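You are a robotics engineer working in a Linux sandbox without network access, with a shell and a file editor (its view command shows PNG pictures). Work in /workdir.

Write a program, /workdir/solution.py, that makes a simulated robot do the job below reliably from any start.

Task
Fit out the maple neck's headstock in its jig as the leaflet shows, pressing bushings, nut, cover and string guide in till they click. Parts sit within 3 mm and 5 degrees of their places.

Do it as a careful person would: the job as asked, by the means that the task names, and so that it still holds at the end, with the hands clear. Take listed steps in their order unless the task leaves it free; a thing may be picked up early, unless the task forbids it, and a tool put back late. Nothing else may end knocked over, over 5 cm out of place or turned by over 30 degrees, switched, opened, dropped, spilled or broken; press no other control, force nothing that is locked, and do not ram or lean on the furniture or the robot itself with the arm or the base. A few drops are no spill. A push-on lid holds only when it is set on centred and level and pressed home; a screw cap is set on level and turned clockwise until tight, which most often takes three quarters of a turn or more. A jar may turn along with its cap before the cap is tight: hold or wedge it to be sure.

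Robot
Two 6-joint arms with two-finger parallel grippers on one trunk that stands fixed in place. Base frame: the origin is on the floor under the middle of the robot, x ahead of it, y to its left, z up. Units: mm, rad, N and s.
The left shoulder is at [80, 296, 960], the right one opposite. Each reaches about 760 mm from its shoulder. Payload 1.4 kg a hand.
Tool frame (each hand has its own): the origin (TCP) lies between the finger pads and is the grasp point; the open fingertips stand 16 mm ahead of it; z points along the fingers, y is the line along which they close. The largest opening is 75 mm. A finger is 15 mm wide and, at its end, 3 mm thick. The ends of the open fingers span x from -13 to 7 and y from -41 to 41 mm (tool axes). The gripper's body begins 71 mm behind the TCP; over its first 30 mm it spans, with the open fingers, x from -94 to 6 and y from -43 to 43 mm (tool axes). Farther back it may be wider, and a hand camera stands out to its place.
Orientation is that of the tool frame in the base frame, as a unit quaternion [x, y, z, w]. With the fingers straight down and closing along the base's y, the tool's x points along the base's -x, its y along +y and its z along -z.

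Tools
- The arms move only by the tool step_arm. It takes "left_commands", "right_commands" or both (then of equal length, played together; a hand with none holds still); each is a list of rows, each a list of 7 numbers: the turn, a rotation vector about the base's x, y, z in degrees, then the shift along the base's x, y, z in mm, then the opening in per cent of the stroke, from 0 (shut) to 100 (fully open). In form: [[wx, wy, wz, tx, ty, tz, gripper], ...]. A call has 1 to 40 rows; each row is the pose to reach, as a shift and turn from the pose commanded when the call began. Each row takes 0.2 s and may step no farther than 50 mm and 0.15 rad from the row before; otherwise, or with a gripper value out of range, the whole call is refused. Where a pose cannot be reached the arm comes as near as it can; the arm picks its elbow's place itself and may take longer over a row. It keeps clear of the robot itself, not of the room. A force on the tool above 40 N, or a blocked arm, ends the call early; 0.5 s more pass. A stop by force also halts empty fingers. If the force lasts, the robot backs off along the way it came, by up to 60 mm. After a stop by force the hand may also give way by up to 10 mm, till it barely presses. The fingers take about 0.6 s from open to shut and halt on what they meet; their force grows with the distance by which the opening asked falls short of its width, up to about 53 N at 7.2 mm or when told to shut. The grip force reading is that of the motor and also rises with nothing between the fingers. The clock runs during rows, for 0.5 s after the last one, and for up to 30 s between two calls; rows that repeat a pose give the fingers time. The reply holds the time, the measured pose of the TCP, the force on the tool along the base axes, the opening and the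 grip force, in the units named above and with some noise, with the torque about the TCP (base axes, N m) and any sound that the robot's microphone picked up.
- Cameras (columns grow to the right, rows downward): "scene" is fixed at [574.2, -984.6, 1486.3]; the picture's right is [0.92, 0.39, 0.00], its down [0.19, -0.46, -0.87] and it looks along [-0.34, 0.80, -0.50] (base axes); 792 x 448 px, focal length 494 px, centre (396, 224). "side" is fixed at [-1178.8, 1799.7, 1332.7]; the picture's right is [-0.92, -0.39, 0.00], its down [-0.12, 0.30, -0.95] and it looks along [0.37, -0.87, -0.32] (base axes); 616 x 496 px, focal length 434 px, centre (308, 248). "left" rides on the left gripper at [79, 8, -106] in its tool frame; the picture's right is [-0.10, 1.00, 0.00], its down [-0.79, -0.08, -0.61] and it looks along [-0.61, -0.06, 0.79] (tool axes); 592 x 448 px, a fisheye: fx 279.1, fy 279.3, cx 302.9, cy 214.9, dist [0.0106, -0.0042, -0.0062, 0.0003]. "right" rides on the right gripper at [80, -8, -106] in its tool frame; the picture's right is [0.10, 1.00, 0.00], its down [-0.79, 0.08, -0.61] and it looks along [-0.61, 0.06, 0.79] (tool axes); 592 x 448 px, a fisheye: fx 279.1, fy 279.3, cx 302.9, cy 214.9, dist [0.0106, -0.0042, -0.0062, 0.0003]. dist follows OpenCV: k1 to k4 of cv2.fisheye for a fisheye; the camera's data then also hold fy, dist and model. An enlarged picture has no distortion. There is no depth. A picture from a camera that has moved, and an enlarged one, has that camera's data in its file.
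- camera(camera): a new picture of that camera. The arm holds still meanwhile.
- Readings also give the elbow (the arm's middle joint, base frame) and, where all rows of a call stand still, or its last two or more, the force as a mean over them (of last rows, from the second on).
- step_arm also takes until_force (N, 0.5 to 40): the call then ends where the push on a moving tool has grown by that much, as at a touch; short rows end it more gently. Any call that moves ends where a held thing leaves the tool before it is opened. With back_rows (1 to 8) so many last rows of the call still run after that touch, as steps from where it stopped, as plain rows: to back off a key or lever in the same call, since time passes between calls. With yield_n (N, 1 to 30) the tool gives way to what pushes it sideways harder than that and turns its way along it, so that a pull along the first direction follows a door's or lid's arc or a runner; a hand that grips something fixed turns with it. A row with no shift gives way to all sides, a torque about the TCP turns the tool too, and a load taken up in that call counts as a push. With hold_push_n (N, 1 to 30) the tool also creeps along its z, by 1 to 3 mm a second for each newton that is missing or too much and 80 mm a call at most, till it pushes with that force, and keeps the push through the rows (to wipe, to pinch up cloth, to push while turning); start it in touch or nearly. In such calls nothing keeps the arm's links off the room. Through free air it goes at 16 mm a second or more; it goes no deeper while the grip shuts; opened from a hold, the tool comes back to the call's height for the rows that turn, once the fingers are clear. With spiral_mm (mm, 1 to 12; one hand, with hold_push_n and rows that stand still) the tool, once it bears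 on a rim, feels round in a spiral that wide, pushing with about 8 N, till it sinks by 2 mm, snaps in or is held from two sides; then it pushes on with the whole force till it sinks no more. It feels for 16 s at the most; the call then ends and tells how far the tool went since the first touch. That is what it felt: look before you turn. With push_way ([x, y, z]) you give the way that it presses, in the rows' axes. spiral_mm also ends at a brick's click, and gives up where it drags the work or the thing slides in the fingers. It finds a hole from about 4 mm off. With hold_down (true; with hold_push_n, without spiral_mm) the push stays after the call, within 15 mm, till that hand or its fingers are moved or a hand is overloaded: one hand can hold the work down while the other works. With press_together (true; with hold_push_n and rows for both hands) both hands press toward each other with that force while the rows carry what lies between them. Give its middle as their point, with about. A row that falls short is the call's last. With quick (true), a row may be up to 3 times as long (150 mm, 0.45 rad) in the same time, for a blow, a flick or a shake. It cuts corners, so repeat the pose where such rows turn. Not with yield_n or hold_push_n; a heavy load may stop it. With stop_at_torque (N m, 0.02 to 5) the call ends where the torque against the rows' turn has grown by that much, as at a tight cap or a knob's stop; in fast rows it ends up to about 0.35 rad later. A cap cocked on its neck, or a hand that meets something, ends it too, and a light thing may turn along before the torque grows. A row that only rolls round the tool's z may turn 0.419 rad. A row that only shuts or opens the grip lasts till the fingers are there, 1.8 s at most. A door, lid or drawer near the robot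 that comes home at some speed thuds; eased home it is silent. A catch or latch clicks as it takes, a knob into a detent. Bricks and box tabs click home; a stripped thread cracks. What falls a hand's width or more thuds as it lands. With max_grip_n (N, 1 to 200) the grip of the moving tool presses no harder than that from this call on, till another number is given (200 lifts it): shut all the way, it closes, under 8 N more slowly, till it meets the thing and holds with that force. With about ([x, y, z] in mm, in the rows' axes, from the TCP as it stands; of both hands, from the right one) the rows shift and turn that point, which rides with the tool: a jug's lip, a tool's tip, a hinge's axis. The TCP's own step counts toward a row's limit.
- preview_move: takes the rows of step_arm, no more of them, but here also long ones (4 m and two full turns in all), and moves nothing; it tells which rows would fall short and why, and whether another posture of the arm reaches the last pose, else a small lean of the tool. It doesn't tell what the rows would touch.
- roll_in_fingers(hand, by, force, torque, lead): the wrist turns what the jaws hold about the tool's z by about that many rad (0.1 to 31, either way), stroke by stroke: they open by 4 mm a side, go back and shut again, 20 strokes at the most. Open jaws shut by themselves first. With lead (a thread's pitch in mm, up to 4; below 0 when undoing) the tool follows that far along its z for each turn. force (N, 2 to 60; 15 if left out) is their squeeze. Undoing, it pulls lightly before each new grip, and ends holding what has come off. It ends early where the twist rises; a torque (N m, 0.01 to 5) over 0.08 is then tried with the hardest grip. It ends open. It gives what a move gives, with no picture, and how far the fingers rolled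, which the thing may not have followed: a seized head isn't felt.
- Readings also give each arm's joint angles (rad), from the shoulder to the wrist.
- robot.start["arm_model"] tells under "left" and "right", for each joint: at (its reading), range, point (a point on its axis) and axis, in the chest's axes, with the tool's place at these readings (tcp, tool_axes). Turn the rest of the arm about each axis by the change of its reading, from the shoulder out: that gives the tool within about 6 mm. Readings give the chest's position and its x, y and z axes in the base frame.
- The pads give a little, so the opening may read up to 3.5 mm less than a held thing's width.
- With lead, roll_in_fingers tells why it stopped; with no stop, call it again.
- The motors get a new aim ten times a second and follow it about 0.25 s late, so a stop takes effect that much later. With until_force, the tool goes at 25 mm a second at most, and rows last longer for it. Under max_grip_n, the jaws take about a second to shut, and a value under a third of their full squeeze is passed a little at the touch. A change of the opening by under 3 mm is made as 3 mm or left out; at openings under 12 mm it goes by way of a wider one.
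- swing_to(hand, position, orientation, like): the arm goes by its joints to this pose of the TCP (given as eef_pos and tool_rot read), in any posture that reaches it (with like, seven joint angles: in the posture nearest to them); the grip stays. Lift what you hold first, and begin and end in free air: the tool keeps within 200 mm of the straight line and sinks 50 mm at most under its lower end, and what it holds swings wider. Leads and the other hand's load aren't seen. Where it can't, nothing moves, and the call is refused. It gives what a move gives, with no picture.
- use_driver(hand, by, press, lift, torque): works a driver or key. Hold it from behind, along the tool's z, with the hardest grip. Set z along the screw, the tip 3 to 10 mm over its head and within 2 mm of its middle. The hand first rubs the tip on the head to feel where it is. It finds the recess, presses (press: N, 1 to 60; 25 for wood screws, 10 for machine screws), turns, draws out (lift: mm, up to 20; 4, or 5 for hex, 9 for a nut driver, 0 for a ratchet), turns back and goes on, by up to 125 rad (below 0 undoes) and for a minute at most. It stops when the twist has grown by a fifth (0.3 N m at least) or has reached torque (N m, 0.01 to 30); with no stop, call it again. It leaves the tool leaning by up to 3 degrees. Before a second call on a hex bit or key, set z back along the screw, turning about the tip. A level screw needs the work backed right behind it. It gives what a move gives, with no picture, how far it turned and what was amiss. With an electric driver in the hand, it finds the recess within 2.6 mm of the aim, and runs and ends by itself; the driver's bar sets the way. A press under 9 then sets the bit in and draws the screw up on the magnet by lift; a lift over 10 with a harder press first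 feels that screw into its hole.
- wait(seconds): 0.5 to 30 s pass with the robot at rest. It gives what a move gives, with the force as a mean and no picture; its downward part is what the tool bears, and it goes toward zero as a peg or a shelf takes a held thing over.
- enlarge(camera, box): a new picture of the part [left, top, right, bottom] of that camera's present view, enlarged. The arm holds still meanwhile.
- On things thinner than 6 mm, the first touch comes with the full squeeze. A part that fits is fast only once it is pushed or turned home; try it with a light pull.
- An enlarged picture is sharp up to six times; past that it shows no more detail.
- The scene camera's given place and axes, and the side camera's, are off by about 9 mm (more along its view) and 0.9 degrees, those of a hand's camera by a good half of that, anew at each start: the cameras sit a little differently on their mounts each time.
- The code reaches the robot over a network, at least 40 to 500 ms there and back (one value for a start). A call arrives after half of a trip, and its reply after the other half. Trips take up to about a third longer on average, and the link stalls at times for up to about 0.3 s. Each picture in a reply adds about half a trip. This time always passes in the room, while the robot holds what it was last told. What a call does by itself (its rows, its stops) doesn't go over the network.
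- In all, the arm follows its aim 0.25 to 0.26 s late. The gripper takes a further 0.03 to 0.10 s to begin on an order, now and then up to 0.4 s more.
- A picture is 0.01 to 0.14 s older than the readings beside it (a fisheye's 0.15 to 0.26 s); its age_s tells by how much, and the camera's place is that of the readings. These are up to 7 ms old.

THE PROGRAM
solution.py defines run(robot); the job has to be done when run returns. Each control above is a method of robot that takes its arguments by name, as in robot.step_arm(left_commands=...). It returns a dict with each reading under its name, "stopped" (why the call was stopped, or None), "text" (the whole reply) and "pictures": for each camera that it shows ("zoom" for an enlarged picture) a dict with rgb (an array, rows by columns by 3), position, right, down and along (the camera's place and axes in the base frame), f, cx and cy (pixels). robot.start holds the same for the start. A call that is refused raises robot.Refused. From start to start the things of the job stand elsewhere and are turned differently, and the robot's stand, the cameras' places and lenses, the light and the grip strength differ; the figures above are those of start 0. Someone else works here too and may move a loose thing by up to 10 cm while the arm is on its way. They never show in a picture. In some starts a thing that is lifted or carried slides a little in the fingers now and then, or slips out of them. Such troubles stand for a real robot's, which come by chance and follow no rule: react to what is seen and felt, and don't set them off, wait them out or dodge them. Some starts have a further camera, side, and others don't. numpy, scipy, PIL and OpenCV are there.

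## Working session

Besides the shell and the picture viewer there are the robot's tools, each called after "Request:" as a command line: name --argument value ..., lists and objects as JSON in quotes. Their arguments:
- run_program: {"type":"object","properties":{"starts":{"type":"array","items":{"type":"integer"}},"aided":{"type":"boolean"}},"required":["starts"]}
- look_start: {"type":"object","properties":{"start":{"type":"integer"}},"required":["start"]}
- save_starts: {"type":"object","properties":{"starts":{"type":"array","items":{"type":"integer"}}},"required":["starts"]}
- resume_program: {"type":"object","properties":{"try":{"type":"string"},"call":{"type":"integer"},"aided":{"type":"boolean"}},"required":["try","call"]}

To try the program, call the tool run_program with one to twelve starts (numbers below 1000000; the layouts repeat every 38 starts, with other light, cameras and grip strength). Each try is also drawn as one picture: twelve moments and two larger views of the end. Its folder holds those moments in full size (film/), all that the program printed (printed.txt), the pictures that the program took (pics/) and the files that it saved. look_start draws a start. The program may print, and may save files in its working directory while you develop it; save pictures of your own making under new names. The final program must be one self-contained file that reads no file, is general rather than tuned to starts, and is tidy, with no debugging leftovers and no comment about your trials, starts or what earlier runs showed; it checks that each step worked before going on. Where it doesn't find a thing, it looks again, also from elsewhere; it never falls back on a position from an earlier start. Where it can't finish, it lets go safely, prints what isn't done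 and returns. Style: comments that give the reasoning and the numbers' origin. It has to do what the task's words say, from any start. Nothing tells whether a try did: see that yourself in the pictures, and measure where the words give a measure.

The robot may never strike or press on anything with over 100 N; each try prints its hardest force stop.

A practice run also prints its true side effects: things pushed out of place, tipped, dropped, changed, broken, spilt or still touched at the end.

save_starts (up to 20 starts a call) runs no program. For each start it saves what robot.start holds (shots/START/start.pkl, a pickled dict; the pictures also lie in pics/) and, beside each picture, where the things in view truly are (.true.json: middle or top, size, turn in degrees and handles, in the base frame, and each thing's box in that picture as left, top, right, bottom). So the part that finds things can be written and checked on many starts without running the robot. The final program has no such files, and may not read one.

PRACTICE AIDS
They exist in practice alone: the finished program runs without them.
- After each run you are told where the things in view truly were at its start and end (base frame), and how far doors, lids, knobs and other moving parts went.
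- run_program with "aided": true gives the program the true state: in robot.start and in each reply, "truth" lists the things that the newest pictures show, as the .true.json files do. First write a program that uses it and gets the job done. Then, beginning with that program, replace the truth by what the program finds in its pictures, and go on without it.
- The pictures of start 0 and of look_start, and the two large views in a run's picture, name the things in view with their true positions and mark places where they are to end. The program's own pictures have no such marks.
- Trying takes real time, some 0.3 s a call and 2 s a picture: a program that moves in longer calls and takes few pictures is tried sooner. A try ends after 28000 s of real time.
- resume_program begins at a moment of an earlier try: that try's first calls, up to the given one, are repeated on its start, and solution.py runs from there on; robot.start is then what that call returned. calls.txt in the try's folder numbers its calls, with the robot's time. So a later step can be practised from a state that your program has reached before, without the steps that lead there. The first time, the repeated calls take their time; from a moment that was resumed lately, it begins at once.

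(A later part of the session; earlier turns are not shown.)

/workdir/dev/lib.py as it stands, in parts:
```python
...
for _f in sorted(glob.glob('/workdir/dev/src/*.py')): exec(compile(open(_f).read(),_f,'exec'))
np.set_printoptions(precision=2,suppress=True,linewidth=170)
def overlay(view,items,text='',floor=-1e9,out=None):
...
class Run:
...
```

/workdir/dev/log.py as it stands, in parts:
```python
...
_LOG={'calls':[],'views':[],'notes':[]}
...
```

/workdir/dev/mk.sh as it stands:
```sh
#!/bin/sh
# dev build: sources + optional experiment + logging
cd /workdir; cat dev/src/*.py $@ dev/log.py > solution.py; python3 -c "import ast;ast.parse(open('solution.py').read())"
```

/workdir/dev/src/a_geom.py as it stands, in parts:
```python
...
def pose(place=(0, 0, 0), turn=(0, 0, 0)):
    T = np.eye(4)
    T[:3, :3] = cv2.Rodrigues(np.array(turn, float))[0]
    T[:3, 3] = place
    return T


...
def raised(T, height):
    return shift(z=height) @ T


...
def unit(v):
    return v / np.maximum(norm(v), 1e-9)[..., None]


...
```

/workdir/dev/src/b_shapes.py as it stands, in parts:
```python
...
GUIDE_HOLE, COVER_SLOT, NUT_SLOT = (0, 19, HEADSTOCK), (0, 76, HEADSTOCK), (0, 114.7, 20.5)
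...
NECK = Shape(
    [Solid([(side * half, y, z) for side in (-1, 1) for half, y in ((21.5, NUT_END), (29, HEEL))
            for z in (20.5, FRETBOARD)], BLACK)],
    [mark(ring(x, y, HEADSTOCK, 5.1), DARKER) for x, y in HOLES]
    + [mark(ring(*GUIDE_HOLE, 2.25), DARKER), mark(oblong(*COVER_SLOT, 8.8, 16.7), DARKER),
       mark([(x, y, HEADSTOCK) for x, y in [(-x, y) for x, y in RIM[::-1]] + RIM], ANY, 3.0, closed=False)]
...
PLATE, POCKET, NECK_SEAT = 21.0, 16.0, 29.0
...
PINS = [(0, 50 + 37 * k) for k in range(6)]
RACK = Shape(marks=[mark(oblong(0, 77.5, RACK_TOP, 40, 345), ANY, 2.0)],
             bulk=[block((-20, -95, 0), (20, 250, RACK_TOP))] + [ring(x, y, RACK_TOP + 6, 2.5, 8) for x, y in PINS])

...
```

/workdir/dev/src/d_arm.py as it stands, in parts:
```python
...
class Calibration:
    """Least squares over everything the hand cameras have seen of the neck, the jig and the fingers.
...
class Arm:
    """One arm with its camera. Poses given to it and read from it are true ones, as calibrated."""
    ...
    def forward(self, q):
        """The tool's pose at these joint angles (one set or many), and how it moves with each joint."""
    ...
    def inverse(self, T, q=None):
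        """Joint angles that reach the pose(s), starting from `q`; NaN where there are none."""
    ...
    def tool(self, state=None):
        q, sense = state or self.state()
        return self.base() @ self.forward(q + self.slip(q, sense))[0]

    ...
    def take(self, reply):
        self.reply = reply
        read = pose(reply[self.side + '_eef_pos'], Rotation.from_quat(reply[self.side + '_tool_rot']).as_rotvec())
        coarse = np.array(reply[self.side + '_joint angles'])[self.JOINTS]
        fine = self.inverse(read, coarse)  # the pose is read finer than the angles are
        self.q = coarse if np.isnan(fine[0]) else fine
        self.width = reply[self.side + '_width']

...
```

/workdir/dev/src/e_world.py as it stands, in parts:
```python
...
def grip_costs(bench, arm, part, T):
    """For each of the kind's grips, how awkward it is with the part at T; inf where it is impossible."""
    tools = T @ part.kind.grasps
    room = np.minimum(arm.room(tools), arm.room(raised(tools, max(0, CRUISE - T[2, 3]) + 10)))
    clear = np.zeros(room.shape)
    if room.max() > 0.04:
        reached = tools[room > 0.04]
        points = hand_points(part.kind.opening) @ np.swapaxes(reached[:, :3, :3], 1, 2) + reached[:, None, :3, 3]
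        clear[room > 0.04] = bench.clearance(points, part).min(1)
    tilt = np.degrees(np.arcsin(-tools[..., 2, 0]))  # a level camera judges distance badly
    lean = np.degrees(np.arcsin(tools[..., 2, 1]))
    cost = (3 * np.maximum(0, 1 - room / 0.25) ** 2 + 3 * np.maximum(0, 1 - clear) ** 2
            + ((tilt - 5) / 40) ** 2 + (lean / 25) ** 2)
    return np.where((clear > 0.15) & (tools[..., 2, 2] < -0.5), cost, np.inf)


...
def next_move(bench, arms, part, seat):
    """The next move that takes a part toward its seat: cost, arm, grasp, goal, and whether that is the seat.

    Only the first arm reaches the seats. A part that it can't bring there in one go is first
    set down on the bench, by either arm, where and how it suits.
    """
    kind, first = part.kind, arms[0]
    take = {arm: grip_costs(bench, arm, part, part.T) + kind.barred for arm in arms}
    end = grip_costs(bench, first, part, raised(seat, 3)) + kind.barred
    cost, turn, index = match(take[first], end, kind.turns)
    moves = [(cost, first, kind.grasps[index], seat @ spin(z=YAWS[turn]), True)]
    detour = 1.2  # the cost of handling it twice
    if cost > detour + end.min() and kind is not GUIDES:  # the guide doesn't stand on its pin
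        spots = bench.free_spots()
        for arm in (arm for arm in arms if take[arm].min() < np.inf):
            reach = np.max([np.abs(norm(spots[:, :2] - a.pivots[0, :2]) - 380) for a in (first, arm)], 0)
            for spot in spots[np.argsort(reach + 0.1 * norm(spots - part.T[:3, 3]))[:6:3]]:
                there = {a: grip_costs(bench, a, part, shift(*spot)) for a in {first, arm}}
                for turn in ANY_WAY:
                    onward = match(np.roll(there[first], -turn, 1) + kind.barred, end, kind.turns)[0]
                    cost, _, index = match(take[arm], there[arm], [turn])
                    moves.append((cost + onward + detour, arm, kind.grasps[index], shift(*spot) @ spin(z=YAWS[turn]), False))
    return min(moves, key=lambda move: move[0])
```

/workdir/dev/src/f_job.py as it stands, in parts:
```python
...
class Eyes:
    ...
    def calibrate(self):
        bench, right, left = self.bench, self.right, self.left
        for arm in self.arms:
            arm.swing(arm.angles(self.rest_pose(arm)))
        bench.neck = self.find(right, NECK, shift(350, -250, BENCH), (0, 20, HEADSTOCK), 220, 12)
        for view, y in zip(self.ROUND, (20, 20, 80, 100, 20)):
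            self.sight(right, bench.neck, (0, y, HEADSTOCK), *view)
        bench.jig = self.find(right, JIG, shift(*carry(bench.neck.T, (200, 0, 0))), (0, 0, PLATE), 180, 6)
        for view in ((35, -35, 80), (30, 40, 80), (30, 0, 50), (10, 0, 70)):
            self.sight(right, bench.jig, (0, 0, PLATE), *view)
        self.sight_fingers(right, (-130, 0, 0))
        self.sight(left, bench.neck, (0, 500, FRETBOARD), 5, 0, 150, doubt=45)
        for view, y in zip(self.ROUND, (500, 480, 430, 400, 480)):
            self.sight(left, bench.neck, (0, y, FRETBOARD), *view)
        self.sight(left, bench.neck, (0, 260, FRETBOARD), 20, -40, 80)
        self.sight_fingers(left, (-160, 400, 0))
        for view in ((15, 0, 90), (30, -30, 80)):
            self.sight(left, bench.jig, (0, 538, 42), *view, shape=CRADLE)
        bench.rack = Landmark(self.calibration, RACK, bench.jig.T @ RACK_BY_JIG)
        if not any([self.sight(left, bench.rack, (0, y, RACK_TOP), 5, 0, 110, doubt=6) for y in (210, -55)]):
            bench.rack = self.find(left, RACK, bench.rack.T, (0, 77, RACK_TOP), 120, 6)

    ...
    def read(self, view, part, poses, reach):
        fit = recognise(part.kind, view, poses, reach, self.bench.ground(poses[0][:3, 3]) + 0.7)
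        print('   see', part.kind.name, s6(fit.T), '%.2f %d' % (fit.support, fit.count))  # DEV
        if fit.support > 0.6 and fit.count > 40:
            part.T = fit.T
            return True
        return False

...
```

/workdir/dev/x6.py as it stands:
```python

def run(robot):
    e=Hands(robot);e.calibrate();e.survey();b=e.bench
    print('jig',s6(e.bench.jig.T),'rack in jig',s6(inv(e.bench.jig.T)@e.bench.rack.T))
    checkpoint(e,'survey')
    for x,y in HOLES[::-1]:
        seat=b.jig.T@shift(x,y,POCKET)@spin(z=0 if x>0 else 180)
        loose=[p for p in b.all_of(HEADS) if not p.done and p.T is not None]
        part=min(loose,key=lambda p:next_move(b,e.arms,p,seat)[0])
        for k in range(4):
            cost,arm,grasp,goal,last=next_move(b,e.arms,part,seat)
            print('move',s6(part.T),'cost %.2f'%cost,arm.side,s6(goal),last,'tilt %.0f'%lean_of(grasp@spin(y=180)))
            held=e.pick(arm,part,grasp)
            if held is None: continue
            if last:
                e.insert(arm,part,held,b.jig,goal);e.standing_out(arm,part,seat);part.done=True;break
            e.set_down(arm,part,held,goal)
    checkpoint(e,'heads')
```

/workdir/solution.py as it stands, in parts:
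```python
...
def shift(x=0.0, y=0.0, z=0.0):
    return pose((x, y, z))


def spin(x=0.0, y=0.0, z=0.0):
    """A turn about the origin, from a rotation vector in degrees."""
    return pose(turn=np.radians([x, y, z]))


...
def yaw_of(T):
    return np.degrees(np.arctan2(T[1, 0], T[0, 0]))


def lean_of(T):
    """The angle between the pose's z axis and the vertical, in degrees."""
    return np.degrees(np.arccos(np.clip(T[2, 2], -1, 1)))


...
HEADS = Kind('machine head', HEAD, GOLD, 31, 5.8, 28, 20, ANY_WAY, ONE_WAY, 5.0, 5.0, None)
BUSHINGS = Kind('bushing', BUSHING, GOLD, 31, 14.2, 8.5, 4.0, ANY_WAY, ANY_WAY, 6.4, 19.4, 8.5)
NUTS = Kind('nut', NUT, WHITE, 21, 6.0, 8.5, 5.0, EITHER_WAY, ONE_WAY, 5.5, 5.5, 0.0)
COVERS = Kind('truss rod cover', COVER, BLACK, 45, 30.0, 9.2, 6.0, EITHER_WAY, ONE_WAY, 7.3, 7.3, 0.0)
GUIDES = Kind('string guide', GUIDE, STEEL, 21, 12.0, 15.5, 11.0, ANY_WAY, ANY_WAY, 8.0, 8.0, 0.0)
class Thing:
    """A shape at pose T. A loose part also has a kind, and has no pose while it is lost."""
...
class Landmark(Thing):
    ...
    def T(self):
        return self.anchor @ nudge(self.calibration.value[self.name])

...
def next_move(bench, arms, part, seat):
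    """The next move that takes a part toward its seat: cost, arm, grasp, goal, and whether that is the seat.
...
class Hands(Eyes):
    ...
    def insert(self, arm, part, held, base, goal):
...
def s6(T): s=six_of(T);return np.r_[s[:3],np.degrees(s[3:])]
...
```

View /workdir/v/a.png

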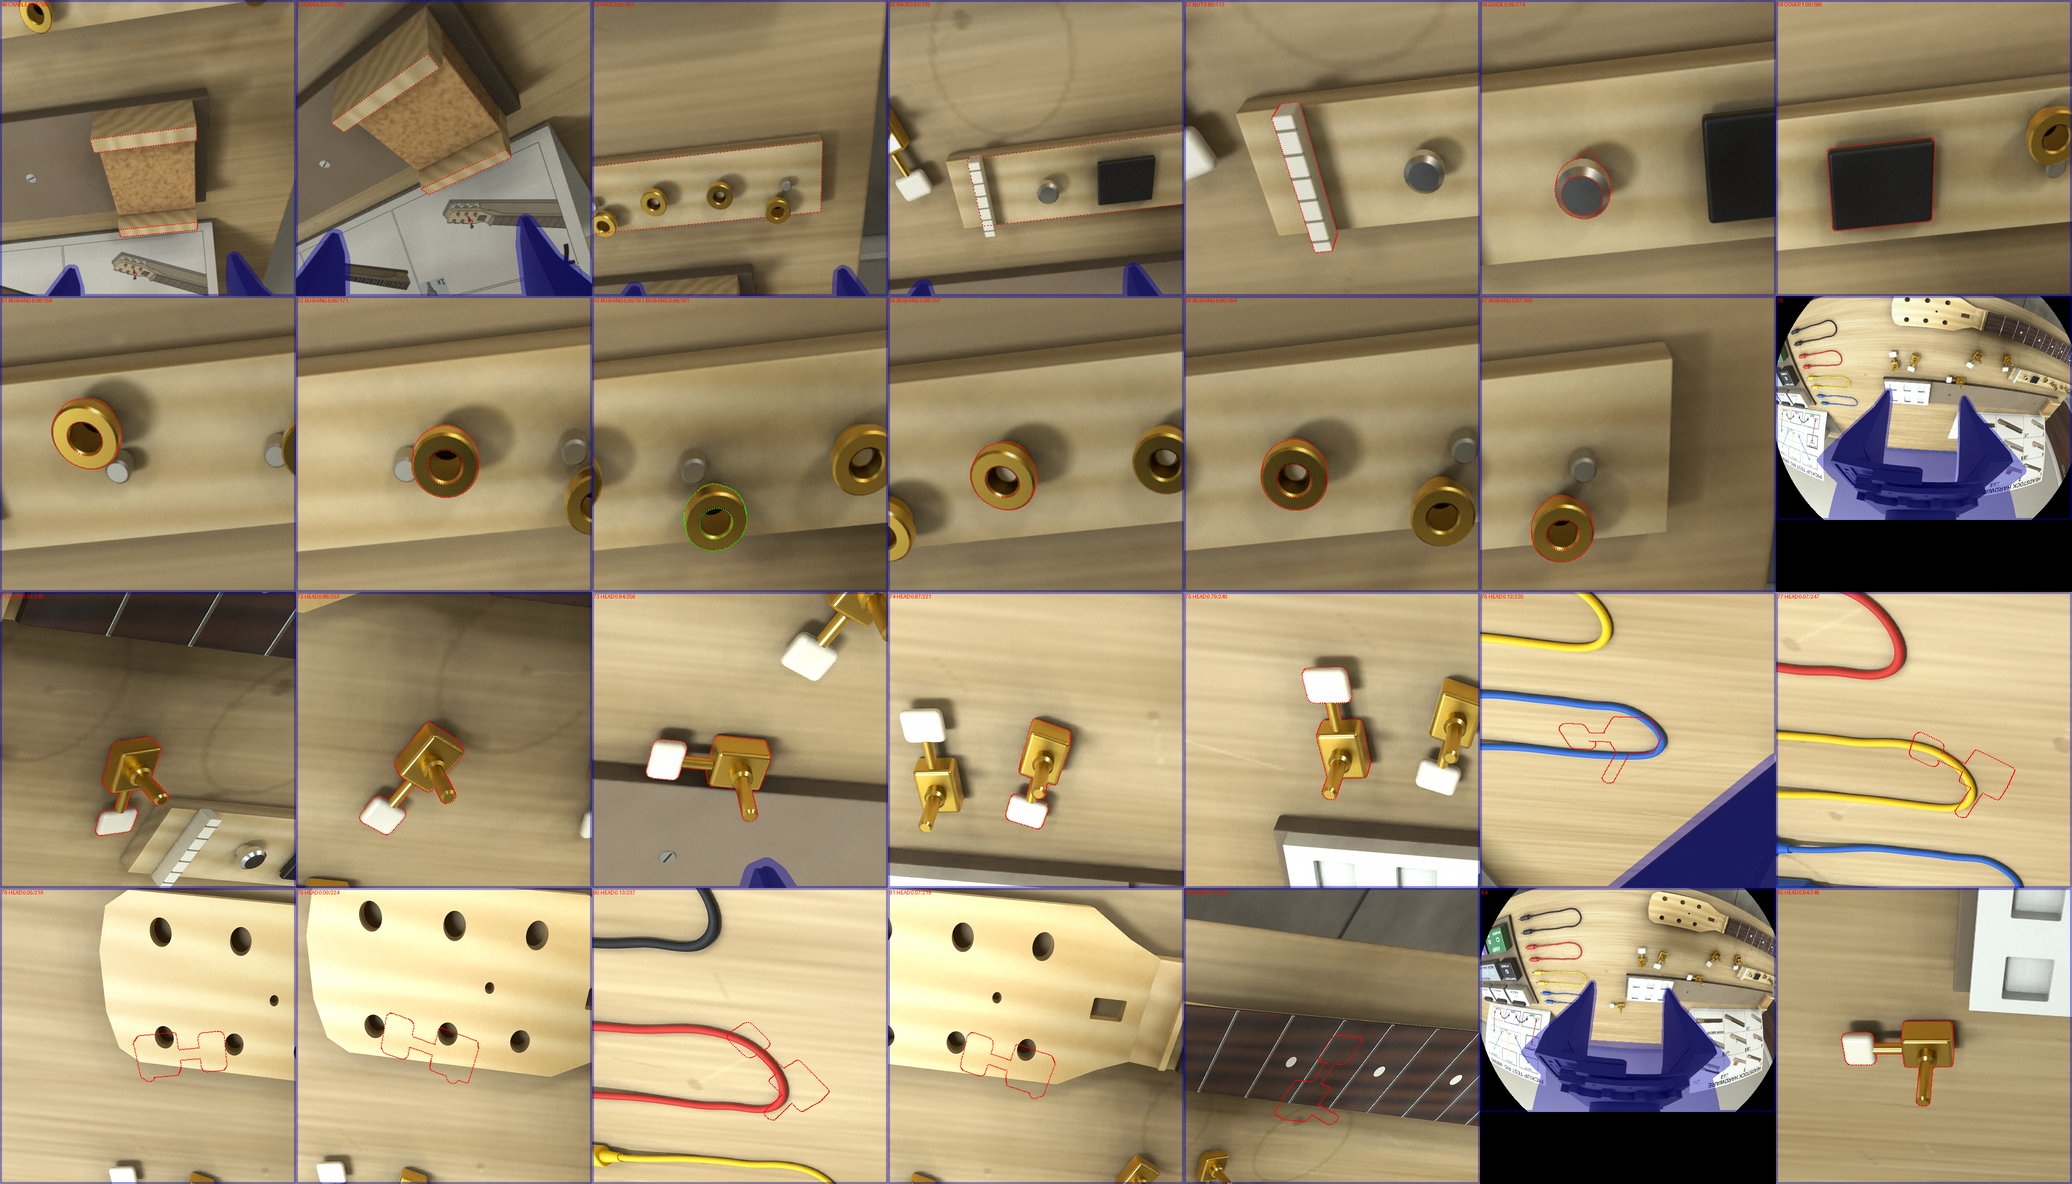

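```bash
cd /workdir; sed -i 's/oblong(0, 77.5, RACK_TOP, 40, 345)/oblong(0, 80, RACK_TOP, 40, 350)/; s/(20, 250, RACK_TOP)/(20, 255, RACK_TOP)/' dev/src/b_shapes.py; sed -i 's/(0, 77, RACK_TOP), 120/(0, 80, RACK_TOP), 120/' dev/src/f_job.py; dev/mk.sh dev/x6.py; cat > dev/t.py <<'E'
import sys,time;sys.path.insert(0,'/workdir')
import solution as S
from solution import *
import __main__
for s in (0,5):
    class U(S._pk.Unpickler):
        def persistent_load(s,n): return None if n=='robot' else getattr(S,n)
        def find_class(s,m,n):
            return getattr(S,n) if m in('<run_path>','__main__') else super().find_class(m,n)
    e=U(open(f'runs/023_start{s}/ck_survey.pkl','rb')).load();b=e.bench
    for p in b.parts:
        t=time.time()
        if p.kind is HEADS: seats=[b.jig.T@shift(x,0,POCKET)@spin(z=0 if x>0 else 180) for x in (21,-21)]
        else:
            if b.neck.T[2,3]<750: b.neck=Thing(NECK,b.jig.T@shift(z=29));b.parts=b.parts[6:]
            seats=[b.neck.T@shift(*{BUSHINGS:(21,38,7.6),NUTS:NUT_SLOT,COVERS:(0,76,6.7),GUIDES:(0,19,6)}[p.kind])]
        for seat in seats:
            cost,arm,grasp,goal,last=next_move(b,e.arms,p,seat)
            print(p.kind.name,s6(p.T)[[0,1,5]],'cost %.2f'%cost,arm.side,s6(goal)[[0,1,5]],last,'tilt %.0f'%lean_of(grasp@spin(y=180)),'yaw %.0f -> %.0f'%(yaw_of(p.T@grasp@spin(y=180)),yaw_of(goal@grasp@spin(y=180))),'%.1fs'%(time.time()-t))
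E
python3 dev/t.py
```

```text
machine head [470.97  97.66  16.3 ] cost 0.79 right [ 633.55 -144.33    0.75] True tilt 30 yaw 46 -> 31 0.3s
machine head [470.97  97.66  16.3 ] cost 2.01 right [ 448.94 -251.75  -90.  ] False tilt 25 yaw 61 -> -45 1.2s
machine head [479.92  16.04 -22.12] cost 0.78 right [ 633.55 -144.33    0.75] True tilt 30 yaw -22 -> 1 0.3s
machine head [479.92  16.04 -22.12] cost 1.13 right [ 591.56 -144.88 -179.25] True tilt 35 yaw 113 -> -44 0.6s
machine head [560.06  -6.88 -90.81] cost 2.06 right [ 633.55 -144.33    0.75] True tilt 45 yaw -31 -> 61 0.8s
machine head [560.06  -6.88 -90.81] cost 0.78 right [ 591.56 -144.88 -179.25] True tilt 30 yaw 59 -> -29 1.1s
machine head [ 508.37 -128.69  -13.8 ] cost 0.78 right [ 633.55 -144.33    0.75] True tilt 30 yaw -14 -> 1 0.3s
machine head [ 508.37 -128.69  -13.8 ] cost 1.51 right [ 448.94 -251.75 -150.  ] False tilt 5 yaw 46 -> -90 1.2s
machine head [ 530.09 -176.09 -172.23] cost 1.98 right [ 449.27 -276.74    0.  ] False tilt 5 yaw 83 -> -105 0.8s
machine head [ 530.09 -176.09 -172.23] cost 0.31 right [ 591.56 -144.88 -179.25] True tilt 20 yaw 23 -> 16 1.1s
machine head [ 689.75 -219.74  -83.31] cost 2.00 right [ 633.55 -144.33    0.75] True tilt 45 yaw -23 -> 61 0.5s
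machine head [ 689.75 -219.74  -83.31] cost 2.64 right [ 591.56 -144.88 -179.25] True tilt 50 yaw 52 -> -44 1.0s
bushing [497.94 268.77   0.81] cost 3.99 left [395.69  -2.42 180.  ] False tilt 5 yaw 61 -> -120 0.7s
bushing [505.4  318.4    0.84] cost 4.01 left [395.69  -2.42   0.  ] False tilt 5 yaw 1 -> 0 0.7s
bushing [517.31 350.77   0.81] cost 3.99 left [395.69  -2.42   0.  ] False tilt 5 yaw -29 -> -30 0.7s
bushing [506.64 383.5    0.81] cost 4.02 left [395.69  -2.42 150.  ] False tilt 5 yaw 91 -> -120 0.7s
bushing [506.07 420.59   0.82] cost 4.02 left [395.69  -2.42 150.  ] False tilt 5 yaw 91 -> -120 0.7s
bushing [517.89 452.16   0.81] cost 3.99 left [395.69  -2.42 135.  ] False tilt 5 yaw 106 -> -120 0.6s
nut [510.04 142.99   0.75] cost 2.41 left [395.69  -2.42   0.  ] False tilt 5 yaw 1 -> 0 0.8s
truss rod cover [508.92 220.91   0.7 ] cost 3.77 left [395.69  -2.42   0.  ] False tilt 5 yaw 1 -> 0 0.6s
string guide [509.62 179.04   0.81] cost 2.00 right [ 612.3  -125.6    45.75] True tilt 45 yaw 31 -> 76 0.3s
machine head [ 388.4  -120.58   28.58] cost 0.03 right [ 548.26 -242.04    0.87] True tilt 10 yaw 59 -> 31 0.3s
machine head [ 388.4  -120.58   28.58] cost 0.00 right [ 506.26 -242.68 -179.13] True tilt 5 yaw -76 -> 76 0.6s
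machine head [ 463.63   -8.97 -173.34] cost 0.06 right [ 548.26 -242.04    0.87] True tilt 0 yaw -68 -> 106 0.3s
machine head [ 463.63   -8.97 -173.34] cost 0.03 right [ 506.26 -242.68 -179.13] True tilt 10 yaw 97 -> 91 0.6s
machine head [ 395.65 -167.16 -104.35] cost 0.03 right [ 548.26 -242.04    0.87] True tilt 10 yaw -29 -> 76 0.3s
machine head [ 395.65 -167.16 -104.35] cost 0.00 right [ 506.26 -242.68 -179.13] True tilt 5 yaw 76 -> 1 0.6s
machine head [464.84 -99.   -75.66] cost 0.03 right [ 548.26 -242.04    0.87] True tilt 10 yaw -76 -> 1 0.3s
machine head [464.84 -99.   -75.66] cost 0.00 right [ 506.26 -242.68 -179.13] True tilt 5 yaw 29 -> -74 0.6s
machine head [ 443.24 -337.4    72.75] cost 0.03 right [ 548.26 -242.04    0.87] True tilt 10 yaw 28 -> -44 0.3s
machine head [ 443.24 -337.4    72.75] cost 0.00 right [ 506.26 -242.68 -179.13] True tilt 5 yaw -2 -> 106 0.6s
machine head [ 383.54 -252.46    4.59] cost 0.03 right [ 548.26 -242.04    0.87] True tilt 10 yaw 5 -> 1 0.3s
machine head [ 383.54 -252.46    4.59] cost 0.00 right [ 506.26 -242.68 -179.13] True tilt 5 yaw 110 -> -74 0.6s
bushing [411.47 163.86   0.62] cost 2.45 right [ 547.67 -204.04  -89.13] True tilt 25 yaw 61 -> -29 0.3s
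bushing [414.86 217.89   0.61] cost 3.17 left [308.56  -0.66   0.  ] False tilt 5 yaw 1 -> 0 1.0s
bushing [412.91 255.02   0.58] cost 3.20 left [308.56  -0.66   0.  ] False tilt 5 yaw 1 -> 0 1.0s
bushing [412.59 299.7    0.62] cost 3.20 left [308.56  -0.66   0.  ] False tilt 5 yaw -44 -> -45 0.7s
bushing [424.52 333.63   0.64] cost 3.26 left [308.56  -0.66 180.  ] False tilt 10 yaw 46 -> -135 0.6s
bushing [423.54 369.94   0.61] cost 3.28 left [308.56  -0.66   0.  ] False tilt 5 yaw 31 -> 30 0.6s
nut [422.75  44.84   1.01] cost 0.12 right [ 525.51 -127.67    0.87] True tilt 10 yaw 1 -> 1 0.3s
truss rod cover [421.3  122.51   0.99] cost 2.28 right [ 526.1  -166.36    0.87] True tilt 25 yaw 1 -> 1 0.3s
string guide [422.07  80.74   0.62] cost 0.12 right [ 526.97 -223.36  105.87] True tilt 15 yaw 1 -> 106 0.3s
```

```bash
cd /workdir; python3 - <<'E'
p='dev/src/e_world.py';s=open(p).read()
s=s.replace('''    cost = (3 * np.maximum(0, 1 - room / 0.25) ** 2 + 3 * np.maximum(0, 1 - clear) ** 2
            + ((tilt - 5) / 40) ** 2 + (lean / 25) ** 2)
''','''    facing = np.cross(tools[..., :3, 1], (0, 0, 1))[..., :2] @ unit(T[:2, 3] - arm.pivots[0, :2])  # 1: straight out
    cost = (3 * np.maximum(0, 1 - room / 0.25) ** 2 + 3 * np.maximum(0, 1 - clear) ** 2
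            + ((tilt - 5) / 40) ** 2 + (lean / 25) ** 2 + 0.15 * (1 - facing))
''')
s=s.replace("grip_costs(bench, first, part, raised(seat, 3))","grip_costs(bench, first, part, raised(seat, 3 + max(0, kind.entry - kind.tips)))")
open(p,'w').write(s)
E
dev/mk.sh dev/x6.py
```

```text
(no output)
```

Request:
run_program --starts '[5,0]' --aided true

```text
start 5: the program ran to its end; ended at 337 s after 236 calls; force stops 0; side effects: none; picture: runs/024_start5/film.png
truly, at the start (base frame, mm): fretted maple neck middle [307.0, 2.0, 753.0], turned -90.0 degrees; gold machine head middle [445.0, -334.0, 760.0], turned -18.0 degrees; gold machine head middle [453.0, -18.0, 760.0], turned 96.0 degrees; gold machine head middle [395.0, -259.0, 760.0], turned -86.0 degrees; gold machine head middle [392.0, -187.0, 760.0], turned 165.0 degrees; gold machine head middle [401.0, -122.0, 760.0], turned -62.0 degrees; gold machine head middle [469.0, -120.0, 760.0], turned -167.0 degrees; gold bushing middle [430.0, 362.0, 757.0], turned -78.0 degrees; gold bushing middle [430.0, 326.0, 757.0], turned -86.0 degrees; gold bushing middle [418.0, 292.0, 757.0], turned -94.0 degrees; gold bushing middle [418.0, 246.0, 757.0], turned -94.0 degrees; gold bushing middle [419.0, 209.0, 757.0], turned -96.0 degrees; gold bushing middle [415.0, 155.0, 757.0], turned -96.0 degrees; truss rod cover middle [425.0, 115.0, 753.0], turned -90.0 degrees; silver string guide middle [425.0, 73.0, 753.0], turned -90.0 degrees; white string nut middle [425.0, 37.0, 757.0], turned -90.0 degrees
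truly, at the end (base frame, mm): fretted maple neck middle [307.0, 2.0, 753.0], turned -90.0 degrees; gold machine head middle [559.0, -291.0, 777.0], turned -90.0 degrees; gold machine head middle [491.0, -215.0, 777.0], turned 90.0 degrees; gold machine head middle [559.0, -252.0, 777.0], turned -90.0 degrees; gold machine head middle [491.0, -253.0, 777.0], turned 89.0 degrees; gold machine head middle [559.0, -215.0, 777.0], turned -89.0 degrees; gold machine head middle [491.0, -291.0, 777.0], turned 90.0 degrees; gold bushing middle [430.0, 362.0, 757.0], turned -78.0 degrees; gold bushing middle [430.0, 326.0, 757.0], turned -86.0 degrees; gold bushing middle [418.0, 292.0, 757.0], turned -94.0 degrees; gold bushing middle [418.0, 246.0, 757.0], turned -94.0 degrees; gold bushing middle [419.0, 209.0, 757.0], turned -96.0 degrees; gold bushing middle [415.0, 155.0, 757.0], turned -96.0 degrees; truss rod cover middle [425.0, 115.0, 753.0], turned -90.0 degrees; silver string guide middle [425.0, 73.0, 753.0], turned -90.0 degrees; white string nut middle [425.0, 37.0, 757.0], turned -90.0 degrees
 base [ 0.22  0.48 -0.38  0.22  0.03  0.09] 0.96 79
   tap [0 0] [-1.06  0.98  5.53 -0.27  0.16  0.22] [-1.65  2.37  4.16 -0.12  0.61  0.34] [-2.64, -0.08, 7.64]
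   tap [0 0] [-1.42  2.21  5.13 -0.21 -0.42 -0.41] [-2.29  1.04  4.23 -0.45  0.07 -0.48] [-1.08, 0.04, 8.21]
   tap [0.9 0. ] [ 0.09 -0.6   5.22 -0.06 -0.15 -0.21] [-0.55  1.03 -0.5  -0.22  0.21  0.01] [0.57, 0.07, 6.17]
   seated [ 0.05  0.21 -0.02 -0.08 -0.14 -0.53] 0.84 184
move [ 463.84   -6.96  740.      0.29    0.09 -172.97] cost 0.04 right [ 505.98 -205.13  755.92    0.07   -0.03 -178.91] True tilt 10
   see machine head [ 464.73   -7.92  739.98    0.23    0.06 -173.26] 0.95 239
   grip [-0.61  0.23  0.24] 4.6
   held [-0.6   0.05  0.37  0.21  0.93 -1.01] 0.94 178
   base [ 0.36  0.18  0.24 -0.02 -0.02 -0.02] 0.98 131
   tap [0 0] [ 0.59 -1.14  6.93  0.23 -0.26  0.29] [ 1.39 -1.32  4.7   0.35 -0.65  0.42] [1.81, 0.13, 8.14]
   tap [0 0] [-0.51 -1.24  6.55 -0.4  -0.24 -0.11] [-0.42 -0.79  4.74 -0.17 -0.5  -0.26] [-4.28, -0.78, 7.5]
   tap [0.9 0. ] [-2.72 -0.3   7.55 -0.7   0.41  0.03] [ 1.   -0.55  0.11 -0.75 -0.44  0.04] [-3.76, -0.83, 5.12]
   seated [-0.52  0.96 -0.22 -0.06 -0.36  0.15] 0.96 185
move [ 396.69 -165.86  739.97    0.02    0.02 -103.99] cost 0.04 right [ 506.7  -243.12  755.93    0.07   -0.03 -178.91] True tilt 5
   see machine head [ 397.82 -167.33  739.93    0.11   -0.11 -104.13] 0.99 232
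   grip [-0.1   0.09 -0.4 ] 4.6
   held [ 0.38 -0.17 -0.11  0.3  -0.11  0.09] 0.85 181
   base [ 0.74  0.2  -0.5   0.03  0.    0.05] 0.94 161
   tap [0 0] [-0.05 -1.61  7.87  0.14  0.26 -0.31] [ 1.1  -1.24  0.33 -0.02 -0.3  -0.5 ] [-6.51, -0.56, 5.61]
   seated [-0.2  -0.07  0.03  0.   -0.34 -0.64] 0.96 182
move [465.55 -97.16 739.96   0.13  -0.01 -75.3 ] cost 0.07 right [ 507.42 -281.12  755.95    0.07   -0.03 -178.91] True tilt 5
   see machine head [466.83 -98.12 739.84   0.11  -0.1  -75.7 ] 0.99 199
   grip [-0.51 -0.45  0.36] 4.6
   held [-0.57  0.59  0.06  0.36  0.4   0.47] 0.88 183
   base [ 0.49  0.54 -0.2   0.06 -0.08  0.07] 0.92 61
   tap [0 0] [-1.14 -0.09  8.03 -0.12  0.91 -0.24] [ 1.13 -3.43  4.55 -0.23  0.33 -0.04] [-3.86, 0.35, 7.33]
   tap [0 0] [-0.64  2.54  9.81  0.29 -0.5  -0.24] [ 1.72  2.99  4.95  0.32 -1.27 -0.29] [-1.48, 0.38, 6.28]
   tap [0.9 0. ] [-1.03  0.53  8.15  0.99  0.54 -0.16] [ 0.31 -0.36 -0.31  1.22 -0.16 -0.06] [0.17, -0.15, 7.18]
   seated [-0.26  0.41  0.35 -0.16 -0.28 -0.44] 0.95 188
== checkpoint heads call 236
calls 236 pics 60 real 199 s cpu 20 s

start 0: the program crashed; ended at 83 s after 43 calls; force stops 0; side effects: none; picture: runs/024_start0/film.png
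truly, at the start (base frame, mm): fretted maple neck middle [406.0, 137.0, 753.0], turned -90.0 degrees; gold machine head middle [500.0, 94.0, 760.0], turned -75.0 degrees; gold machine head middle [508.0, 4.0, 760.0], turned -113.0 degrees; gold machine head middle [575.0, -28.0, 760.0], turned 179.0 degrees; gold machine head middle [534.0, -140.0, 760.0], turned -105.0 degrees; gold machine head middle [704.0, -242.0, 760.0], turned -175.0 degrees; gold machine head middle [530.0, -186.0, 760.0], turned 97.0 degrees; gold bushing middle [537.0, 444.0, 757.0], turned -85.0 degrees; gold bushing middle [525.0, 413.0, 757.0], turned -90.0 degrees; gold bushing middle [525.0, 376.0, 757.0], turned -90.0 degrees; gold bushing middle [535.0, 343.0, 757.0], turned -84.0 degrees; gold bushing middle [523.0, 311.0, 757.0], turned -77.0 degrees; gold bushing middle [514.0, 262.0, 757.0], turned -92.0 degrees; truss rod cover middle [525.0, 215.0, 753.0], turned -90.0 degrees; silver string guide middle [525.0, 173.0, 753.0], turned -90.0 degrees; white string nut middle [525.0, 137.0, 757.0], turned -90.0 degrees
truly, at the end (base frame, mm): fretted maple neck middle [406.0, 137.0, 753.0], turned -90.0 degrees; gold machine head middle [500.0, 94.0, 760.0], turned -75.0 degrees; gold machine head middle [508.0, 4.0, 760.0], turned -113.0 degrees; gold machine head middle [575.0, -28.0, 760.0], turned 179.0 degrees; gold machine head middle [534.0, -140.0, 760.0], turned -105.0 degrees; gold machine head middle [704.0, -242.0, 760.0], turned -175.0 degrees; gold machine head middle [530.0, -186.0, 760.0], turned 97.0 degrees; gold bushing middle [537.0, 444.0, 757.0], turned -85.0 degrees; gold bushing middle [525.0, 413.0, 757.0], turned -90.0 degrees; gold bushing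 middle [525.0, 376.0, 757.0], turned -90.0 degrees; gold bushing middle [535.0, 343.0, 757.0], turned -84.0 degrees; gold bushing middle [523.0, 311.0, 757.0], turned -77.0 degrees; gold bushing middle [514.0, 262.0, 757.0], turned -92.0 degrees; truss rod cover middle [525.0, 215.0, 753.0], turned -90.0 degrees; silver string guide middle [525.0, 173.0, 753.0], turned -90.0 degrees; white string nut middle [525.0, 137.0, 757.0], turned -90.0 degrees
 right (0, 20, 14.0) 0 50 [-1.67 -2.58 -0.51] 1.00 313 chi 0.5
sight right (0, 80, 14.0) 30 0 [-1.22 -0.53  0.24] 0.99 262 chi 0.8
sight right (0, 100, 14.0) 15 80 [1.1  0.91 0.58] 0.99 201 chi 1.6
sight right (0, 20, 14.0) 10 -80 [ 0.14 -1.06 -0.08] 1.00 348 chi 0.6
find [ 617.14 -151.64  741.47   -0.04   -0.1     0.07] 0.9867924528301887 530
sight right (0, 0, 21.0) 35 -35 [-1.26 -0.08  0.02] 0.95 526 chi 1.5
sight right (0, 0, 21.0) 30 40 [-1.5  -0.31 -0.83] 0.94 527 chi 1.4
sight right (0, 0, 21.0) 30 0 [-0.32  0.04 -0.51] 0.96 530 chi 1.5
sight right (0, 0, 21.0) 10 0 [ 0.25  0.04 -0.3 ] 0.96 530 chi 1.6
fingers [0.39 0.   0.37 0.14 0.   0.51] 0.7560137457044673
sight left (0, 500, 26.0) 5 0 [17.75  3.19 -0.26] 0.89 258 chi 0.2
sight left (0, 500, 26.0) 25 -40 [-3.13  3.31  3.36] 0.92 215 chi 0.5
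sight left (0, 480, 26.0) 0 50 [-1.97 -1.92  0.29] 0.92 170 chi 0.3
sight left (0, 430, 26.0) 30 0 [ 0.92 -0.27  0.91] 0.97 208 chi 0.4
sight left (0, 400, 26.0) 15 80 [ 0.85  0.35 -0.03] 0.98 233 chi 0.5
sight left (0, 480, 26.0) 10 -80 [0.12 1.08 0.14] 0.81 206 chi 1.3
calls 43 pics 20 real 51 s cpu 5 s
Traceback (most recent call last):
  File "solution.py", line 1361, in run
    try: _run(rec)
         ~~~~^^^^^
  File "solution.py", line 1297, in run
    e=Hands(robot);e.calibrate();e.survey();b=e.bench
                   ~~~~~~~~~~~^^
  File "solution.py", line 1125, in calibrate
    self.sight(left, bench.neck, (0, 260, FRETBOARD), 20, -40, 80)
    ~~~~~~~~~~^^^^^^^^^^^^^^^^^^^^^^^^^^^^^^^^^^^^^^^^^^^^^^^^^^^^
  File "solution.py", line 1101, in sight
    self.go(arm, vantage(arm, place, back, tilt, yaw))
    ~~~~~~~^^^^^^^^^^^^^^^^^^^^^^^^^^^^^^^^^^^^^^^^^^^
  File "solution.py", line 1075, in go
    arm.travel(goal, CRUISE + hang)
    ~~~~~~~~~~^^^^^^^^^^^^^^^^^^^^^
  File "solution.py", line 688, in travel
    aims = self.aims(self.way_to(goal, height))
                     ~~~~~~~~~~~^^^^^^^^^^^^^^
  File "solution.py", line 663, in way_to
    up, down = self.line(here, above[0], 15), self.line(above[1], goal, 15)
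               ~~~~~~~~~^^^^^^^^^^^^^^^^^^^^
  File "solution.py", line 656, in line
    raise Failure(f'the {self.side} arm cannot reach {goal[:3, 3].round()}')
<run_path>.Failure: the left arm cannot reach [385. 362. 848.]
```

```bash
cd /workdir; grep -n "tap\|seated\|grip\|#" runs/024_start5/printed.txt | cut -c1-170 | head -40; python3 - <<'E'
exec(open('dev/lib.py').read())
r=Run('runs/024_start0');print(r.log['start']['arm_model']['left']['range']);print([c[2].get('left_joint angles') for c in r.log['calls'][-4:]])
E
```

```text
45:   grip [0.22 0.36 0.42] 4.6
48:   tap [0 0] [-0.69  0.39  7.24 -0.45  0.06  0.31] [-0.51  1.88  1.68 -0.52  0.52  0.47] [1.75, -0.01, 6.99]
49:   seated [ 0.11 -0.48  1.    0.08  0.01  0.5 ] 0.87 185
52:   grip [ 0.22 -1.4  -0.05] 4.6
55:   tap [0 0] [ 0.89  0.28  7.17  0.19 -0.43  0.22] [-0.62 -0.25 -0.06  0.16 -0.16  0.17] [-2.75, -0.24, 5.81]
56:   seated [ 0.07  0.07  0.63  0.1  -0.17  0.04] 0.85 179
59:   grip [ 1.44  0.95 -0.05] 4.6
62:   tap [0 0] [-1.06  0.98  5.53 -0.27  0.16  0.22] [-1.65  2.37  4.16 -0.12  0.61  0.34] [-2.64, -0.08, 7.64]
63:   tap [0 0] [-1.42  2.21  5.13 -0.21 -0.42 -0.41] [-2.29  1.04  4.23 -0.45  0.07 -0.48] [-1.08, 0.04, 8.21]
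64:   tap [0.9 0. ] [ 0.09 -0.6   5.22 -0.06 -0.15 -0.21] [-0.55  1.03 -0.5  -0.22  0.21  0.01] [0.57, 0.07, 6.17]
65:   seated [ 0.05  0.21 -0.02 -0.08 -0.14 -0.53] 0.84 184
68:   grip [-0.61  0.23  0.24] 4.6
71:   tap [0 0] [ 0.59 -1.14  6.93  0.23 -0.26  0.29] [ 1.39 -1.32  4.7   0.35 -0.65  0.42] [1.81, 0.13, 8.14]
72:   tap [0 0] [-0.51 -1.24  6.55 -0.4  -0.24 -0.11] [-0.42 -0.79  4.74 -0.17 -0.5  -0.26] [-4.28, -0.78, 7.5]
73:   tap [0.9 0. ] [-2.72 -0.3   7.55 -0.7   0.41  0.03] [ 1.   -0.55  0.11 -0.75 -0.44  0.04] [-3.76, -0.83, 5.12]
74:   seated [-0.52  0.96 -0.22 -0.06 -0.36  0.15] 0.96 185
77:   grip [-0.1   0.09 -0.4 ] 4.6
80:   tap [0 0] [-0.05 -1.61  7.87  0.14  0.26 -0.31] [ 1.1  -1.24  0.33 -0.02 -0.3  -0.5 ] [-6.51, -0.56, 5.61]
81:   seated [-0.2  -0.07  0.03  0.   -0.34 -0.64] 0.96 182
84:   grip [-0.51 -0.45  0.36] 4.6
87:   tap [0 0] [-1.14 -0.09  8.03 -0.12  0.91 -0.24] [ 1.13 -3.43  4.55 -0.23  0.33 -0.04] [-3.86, 0.35, 7.33]
88:   tap [0 0] [-0.64  2.54  9.81  0.29 -0.5  -0.24] [ 1.72  2.99  4.95  0.32 -1.27 -0.29] [-1.48, 0.38, 6.28]
89:   tap [0.9 0. ] [-1.03  0.53  8.15  0.99  0.54 -0.16] [ 0.31 -0.36 -0.31  1.22 -0.16 -0.06] [0.17, -0.15, 7.18]
90:   seated [-0.26  0.41  0.35 -0.16 -0.28 -0.44] 0.95 188
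[[-2.58309, 3.01942], [-1.53589, 2.05949], [0.0, 0.0], [0.03491, 3.05433], [-1.53589, 1.53589], [0.03491, 3.10669], [-2.05949, 2.05949]]
[[0.072, 0.316, 0.0, 1.984, 0.738, 1.82, 1.424], None, [-0.136, 0.326, 0.0, 1.946, 0.78, 1.388, -1.56], None]
```

```bash
cd /workdir; python3 - <<'E'
p='dev/log.py';s=open(p).read()
s=s.replace("np.set_printoptions(","""_run_arms=run_arms
def run_arms(plans,**k):
    before={a:(a.q.copy(),a.q_aim.copy()) for a in plans}
    try: return _run_arms(plans,**k)
    finally:
        import sys
        for a in plans: _LOG['notes'].append(dict(kind='run',n=_LOG['n'],side=a.side,who=[sys._getframe(i).f_code.co_name for i in (1,2,3)],q0=before[a][0],aim0=before[a][1],aims=np.array(plans[a]),q=a.q.copy(),tool=a.tool(),J=a.forward(a.q)[1],k=k))
np.set_printoptions(""",1)
open(p,'w').write(s)
E
cat > dev/t.py <<'E'
exec(open('dev/lib.py').read())
r=Run('runs/024_start5')
class Rb: start=dict(r.log['start'])
for c in Rb.start['pictures'].values(): c['rgb']=np.zeros((448,592,3),'u1')
A=Arm(Rb,'right',Calibration());aim=None
for n,(name,kw,rep) in enumerate(r.log['calls'],1):
    if name=='swing_to' and kw['hand']=='right': aim=pose(kw['position'],Rotation.from_quat(kw['orientation']).as_rotvec());A.take(rep);qa=A.inverse(aim,A.q)
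    if name=='step_arm' and 'right_commands' in kw:
        row=np.array(kw['right_commands'][-1]);T=pose(turn=np.radians(row[:3]))@aim;T[:3,3]=aim[:3,3]+row[3:6];aim=T
        q0,qa0=A.q,qa;A.take(rep);qa=A.inverse(aim,A.q)
        if 206<=n<=236: print(n,'%2d'%len(kw['right_commands']),'aim-q0',((qa-q0)*1e3).round(1),'moved',((A.q-q0)*1e3).round(1),'left',((qa-A.q)*1e3).round(1))
E
python3 dev/t.py
```

```text
206 20 aim-q0 [  418.4    30.1    31.9   -62.1  -108.3 -1162.3] moved [  414.8    14.     28.7   -56.2  -102.4 -1154.2] left [ 3.6 16.1  3.2 -5.9 -5.9 -8.1]
208  3 aim-q0 [-16.   47.7  35.7 -70.5  19.7  14.2] moved [ -9.6  24.6  38.3 -65.2  11.9   9. ] left [-6.4 23.1 -2.6 -5.3  7.8  5.2]
209  6 aim-q0 [ -5.9  58.6  26.8 -70.1 -16.  -11.8] moved [ -3.5  39.6  23.2 -60.3  -8.3  -8.7] left [-2.4 19.   3.6 -9.8 -7.6 -3.1]
210  2 aim-q0 [ -2.5  17.4   3.  -11.4 -18.4  -4. ] moved [ 1.2  0.4  2.9 -3.2 -3.9  1.3] left [ -3.7  17.    0.1  -8.2 -14.5  -5.3]
211  1 aim-q0 [ -3.7  17.    0.1  -8.2 -14.5  -5.3] moved [-2.3  3.  -2.   1.3 -6.   0.5] left [-1.4 14.   2.1 -9.5 -8.5 -5.9]
212  5 aim-q0 [ -7.3 -41.6 -19.9  41.3 -10.1  -8.3] moved [ -4.6 -19.4  -9.2  28.9  -2.2  -4.6] left [ -2.7 -22.2 -10.7  12.4  -7.8  -3.7]
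213 28 aim-q0 [-490.2  -42.1   40.1   28.7  143.2 1320.9] moved [-487.7  -58.1   45.9   31.5  135.3 1317.6] left [-2.5 15.9 -5.8 -2.8  7.9  3.3]
215  2 aim-q0 [ 13.9  29.9 -20.6  -7.8 -22.6   9.7] moved [  9.2   6.7  -1.3  -7.2 -16.1   5. ] left [  4.6  23.3 -19.3  -0.6  -6.5   4.8]
216  2 aim-q0 [  2.5   9.   -3.  -17.2  19.2   4. ] moved [  1.8  -0.2   9.1 -19.4  10.9   1.3] left [  0.7   9.2 -12.1   2.2   8.4   2.7]
217  2 aim-q0 [  2.5 -26.7  -3.   10.   18.4   4. ] moved [-0.9 -5.3 -0.5 13.2  7.8 -0.1] left [  3.4 -21.4  -2.5  -3.2  10.6   4.1]
218  2 aim-q0 [  2.5  -9.   -3.  -18.5 -20.2   4. ] moved [ -1.9  -0.4   1.9 -16.6 -15.6  -0.3] left [ 4.4 -8.6 -4.9 -1.9 -4.6  4.3]
219  2 aim-q0 [ 2.5 -9.  -3.  12.  -5.   4. ] moved [-1.  -1.4  2.2  2.9 -1.5 -0.9] left [ 3.5 -7.6 -5.2  9.1 -3.5  4.9]
220  8 aim-q0 [-0.  56.3 11.  -7.2  7.7  0.1] moved [1.6 9.2 0.6 1.9 1.9 1.9] left [-1.6 47.1 10.4 -9.1  5.8 -1.8]
221  2 aim-q0 [-12.3  21.5 -32.7  33.5  13.9 -14.8] moved [ -8.8  12.8 -25.7  26.5   2.7  -8.4] left [-3.5  8.7 -7.   7.1 11.2 -6.4]
222  2 aim-q0 [ -2.5 -29.2  -3.  -14.7 -17.7  -4. ] moved [  1.7  -0.2 -11.2  -6.3 -12.2   3.3] left [ -4.2 -29.    8.2  -8.4  -5.5  -7.3]
223  2 aim-q0 [-2.5 -9.  -3.  17.6 23.6 -4. ] moved [ 0.2 -0.3 -6.1 17.6 17.1  0.3] left [-2.7 -8.7  3.1  0.   6.5 -4.3]
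224  2 aim-q0 [ -2.5  -9.   -3.  -10.1 -18.2  -4. ] moved [ -0.1   0.5  -5.6  -1.2 -10.4  -2. ] left [-2.4 -9.5  2.6 -8.9 -7.7 -2. ]
225  2 aim-q0 [-2.5 20.8 -3.  11.9 15.1 -4. ] moved [-1.3  4.2 -5.  14.2 11.9  0.8] left [-1.2 16.6  2.  -2.3  3.3 -4.8]
226  8 aim-q0 [ -0.   55.1  10.8 -10.1   6.8   0.6] moved [ 0.3 13.2 -3.3  3.5  1.1  0.8] left [ -0.3  41.9  14.1 -13.6   5.6  -0.1]
227  2 aim-q0 [ 13.1 -42.   29.1 -33.5 -20.1  -9.5] moved [  8.7 -21.4  35.2 -28.8 -11.1  -0.6] left [  4.4 -20.7  -6.1  -4.7  -9.   -8.8]
228  2 aim-q0 [  2.5 -27.9   3.  -20.2  17.   -4. ] moved [  3.6 -14.3   5.6 -19.1  11.3  -1.2] left [ -1.1 -13.6  -2.6  -1.1   5.6  -2.8]
229  2 aim-q0 [ 2.5 20.1  3.  10.3 25.4 18.1] moved [ 0.2  4.  -4.1  7.9 18.8  9. ] left [ 2.3 16.1  7.1  2.4  6.7  9.1]
230  2 aim-q0 [  2.5   9.    3.   -9.7 -25.1   4. ] moved [  0.5  -1.2   4.9  -9.7 -14.8   0.6] left [  2.   10.2  -1.9  -0.  -10.3   3.4]
231  2 aim-q0 [ 2.5  9.   3.  11.4 15.   4. ] moved [0.1 1.  1.3 7.1 7.  0.3] left [2.4 8.  1.7 4.3 8.  3.7]
232  8 aim-q0 [-0.  55.1 10.9 -8.   5.9  0.5] moved [ 0.6 21.7 -4.5 -4.9  3.6  1.1] left [-0.6 33.3 15.4 -3.1  2.3 -0.5]
233  2 aim-q0 [-0. -0.  0. -0.  0. -0.] moved [-1.3 -2.1 -1.   1.4 -3.7 -1.3] left [ 1.3  2.1  1.  -1.5  3.7  1.3]
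234  1 aim-q0 [ 1.3  2.1  1.  -1.5  3.7  1.3] moved [-1.2  0.1  0.6 -0.7 -0.   0.7] left [ 2.5  2.   0.4 -0.7  3.8  0.7]
235  7 aim-q0 [  6.  -79.7 -85.8 145.4  10.2   8.4] moved [  1.8 -55.4 -78.8 137.8   3.    3.7] left [  4.2 -24.2  -7.    7.5   7.3   4.7]
```

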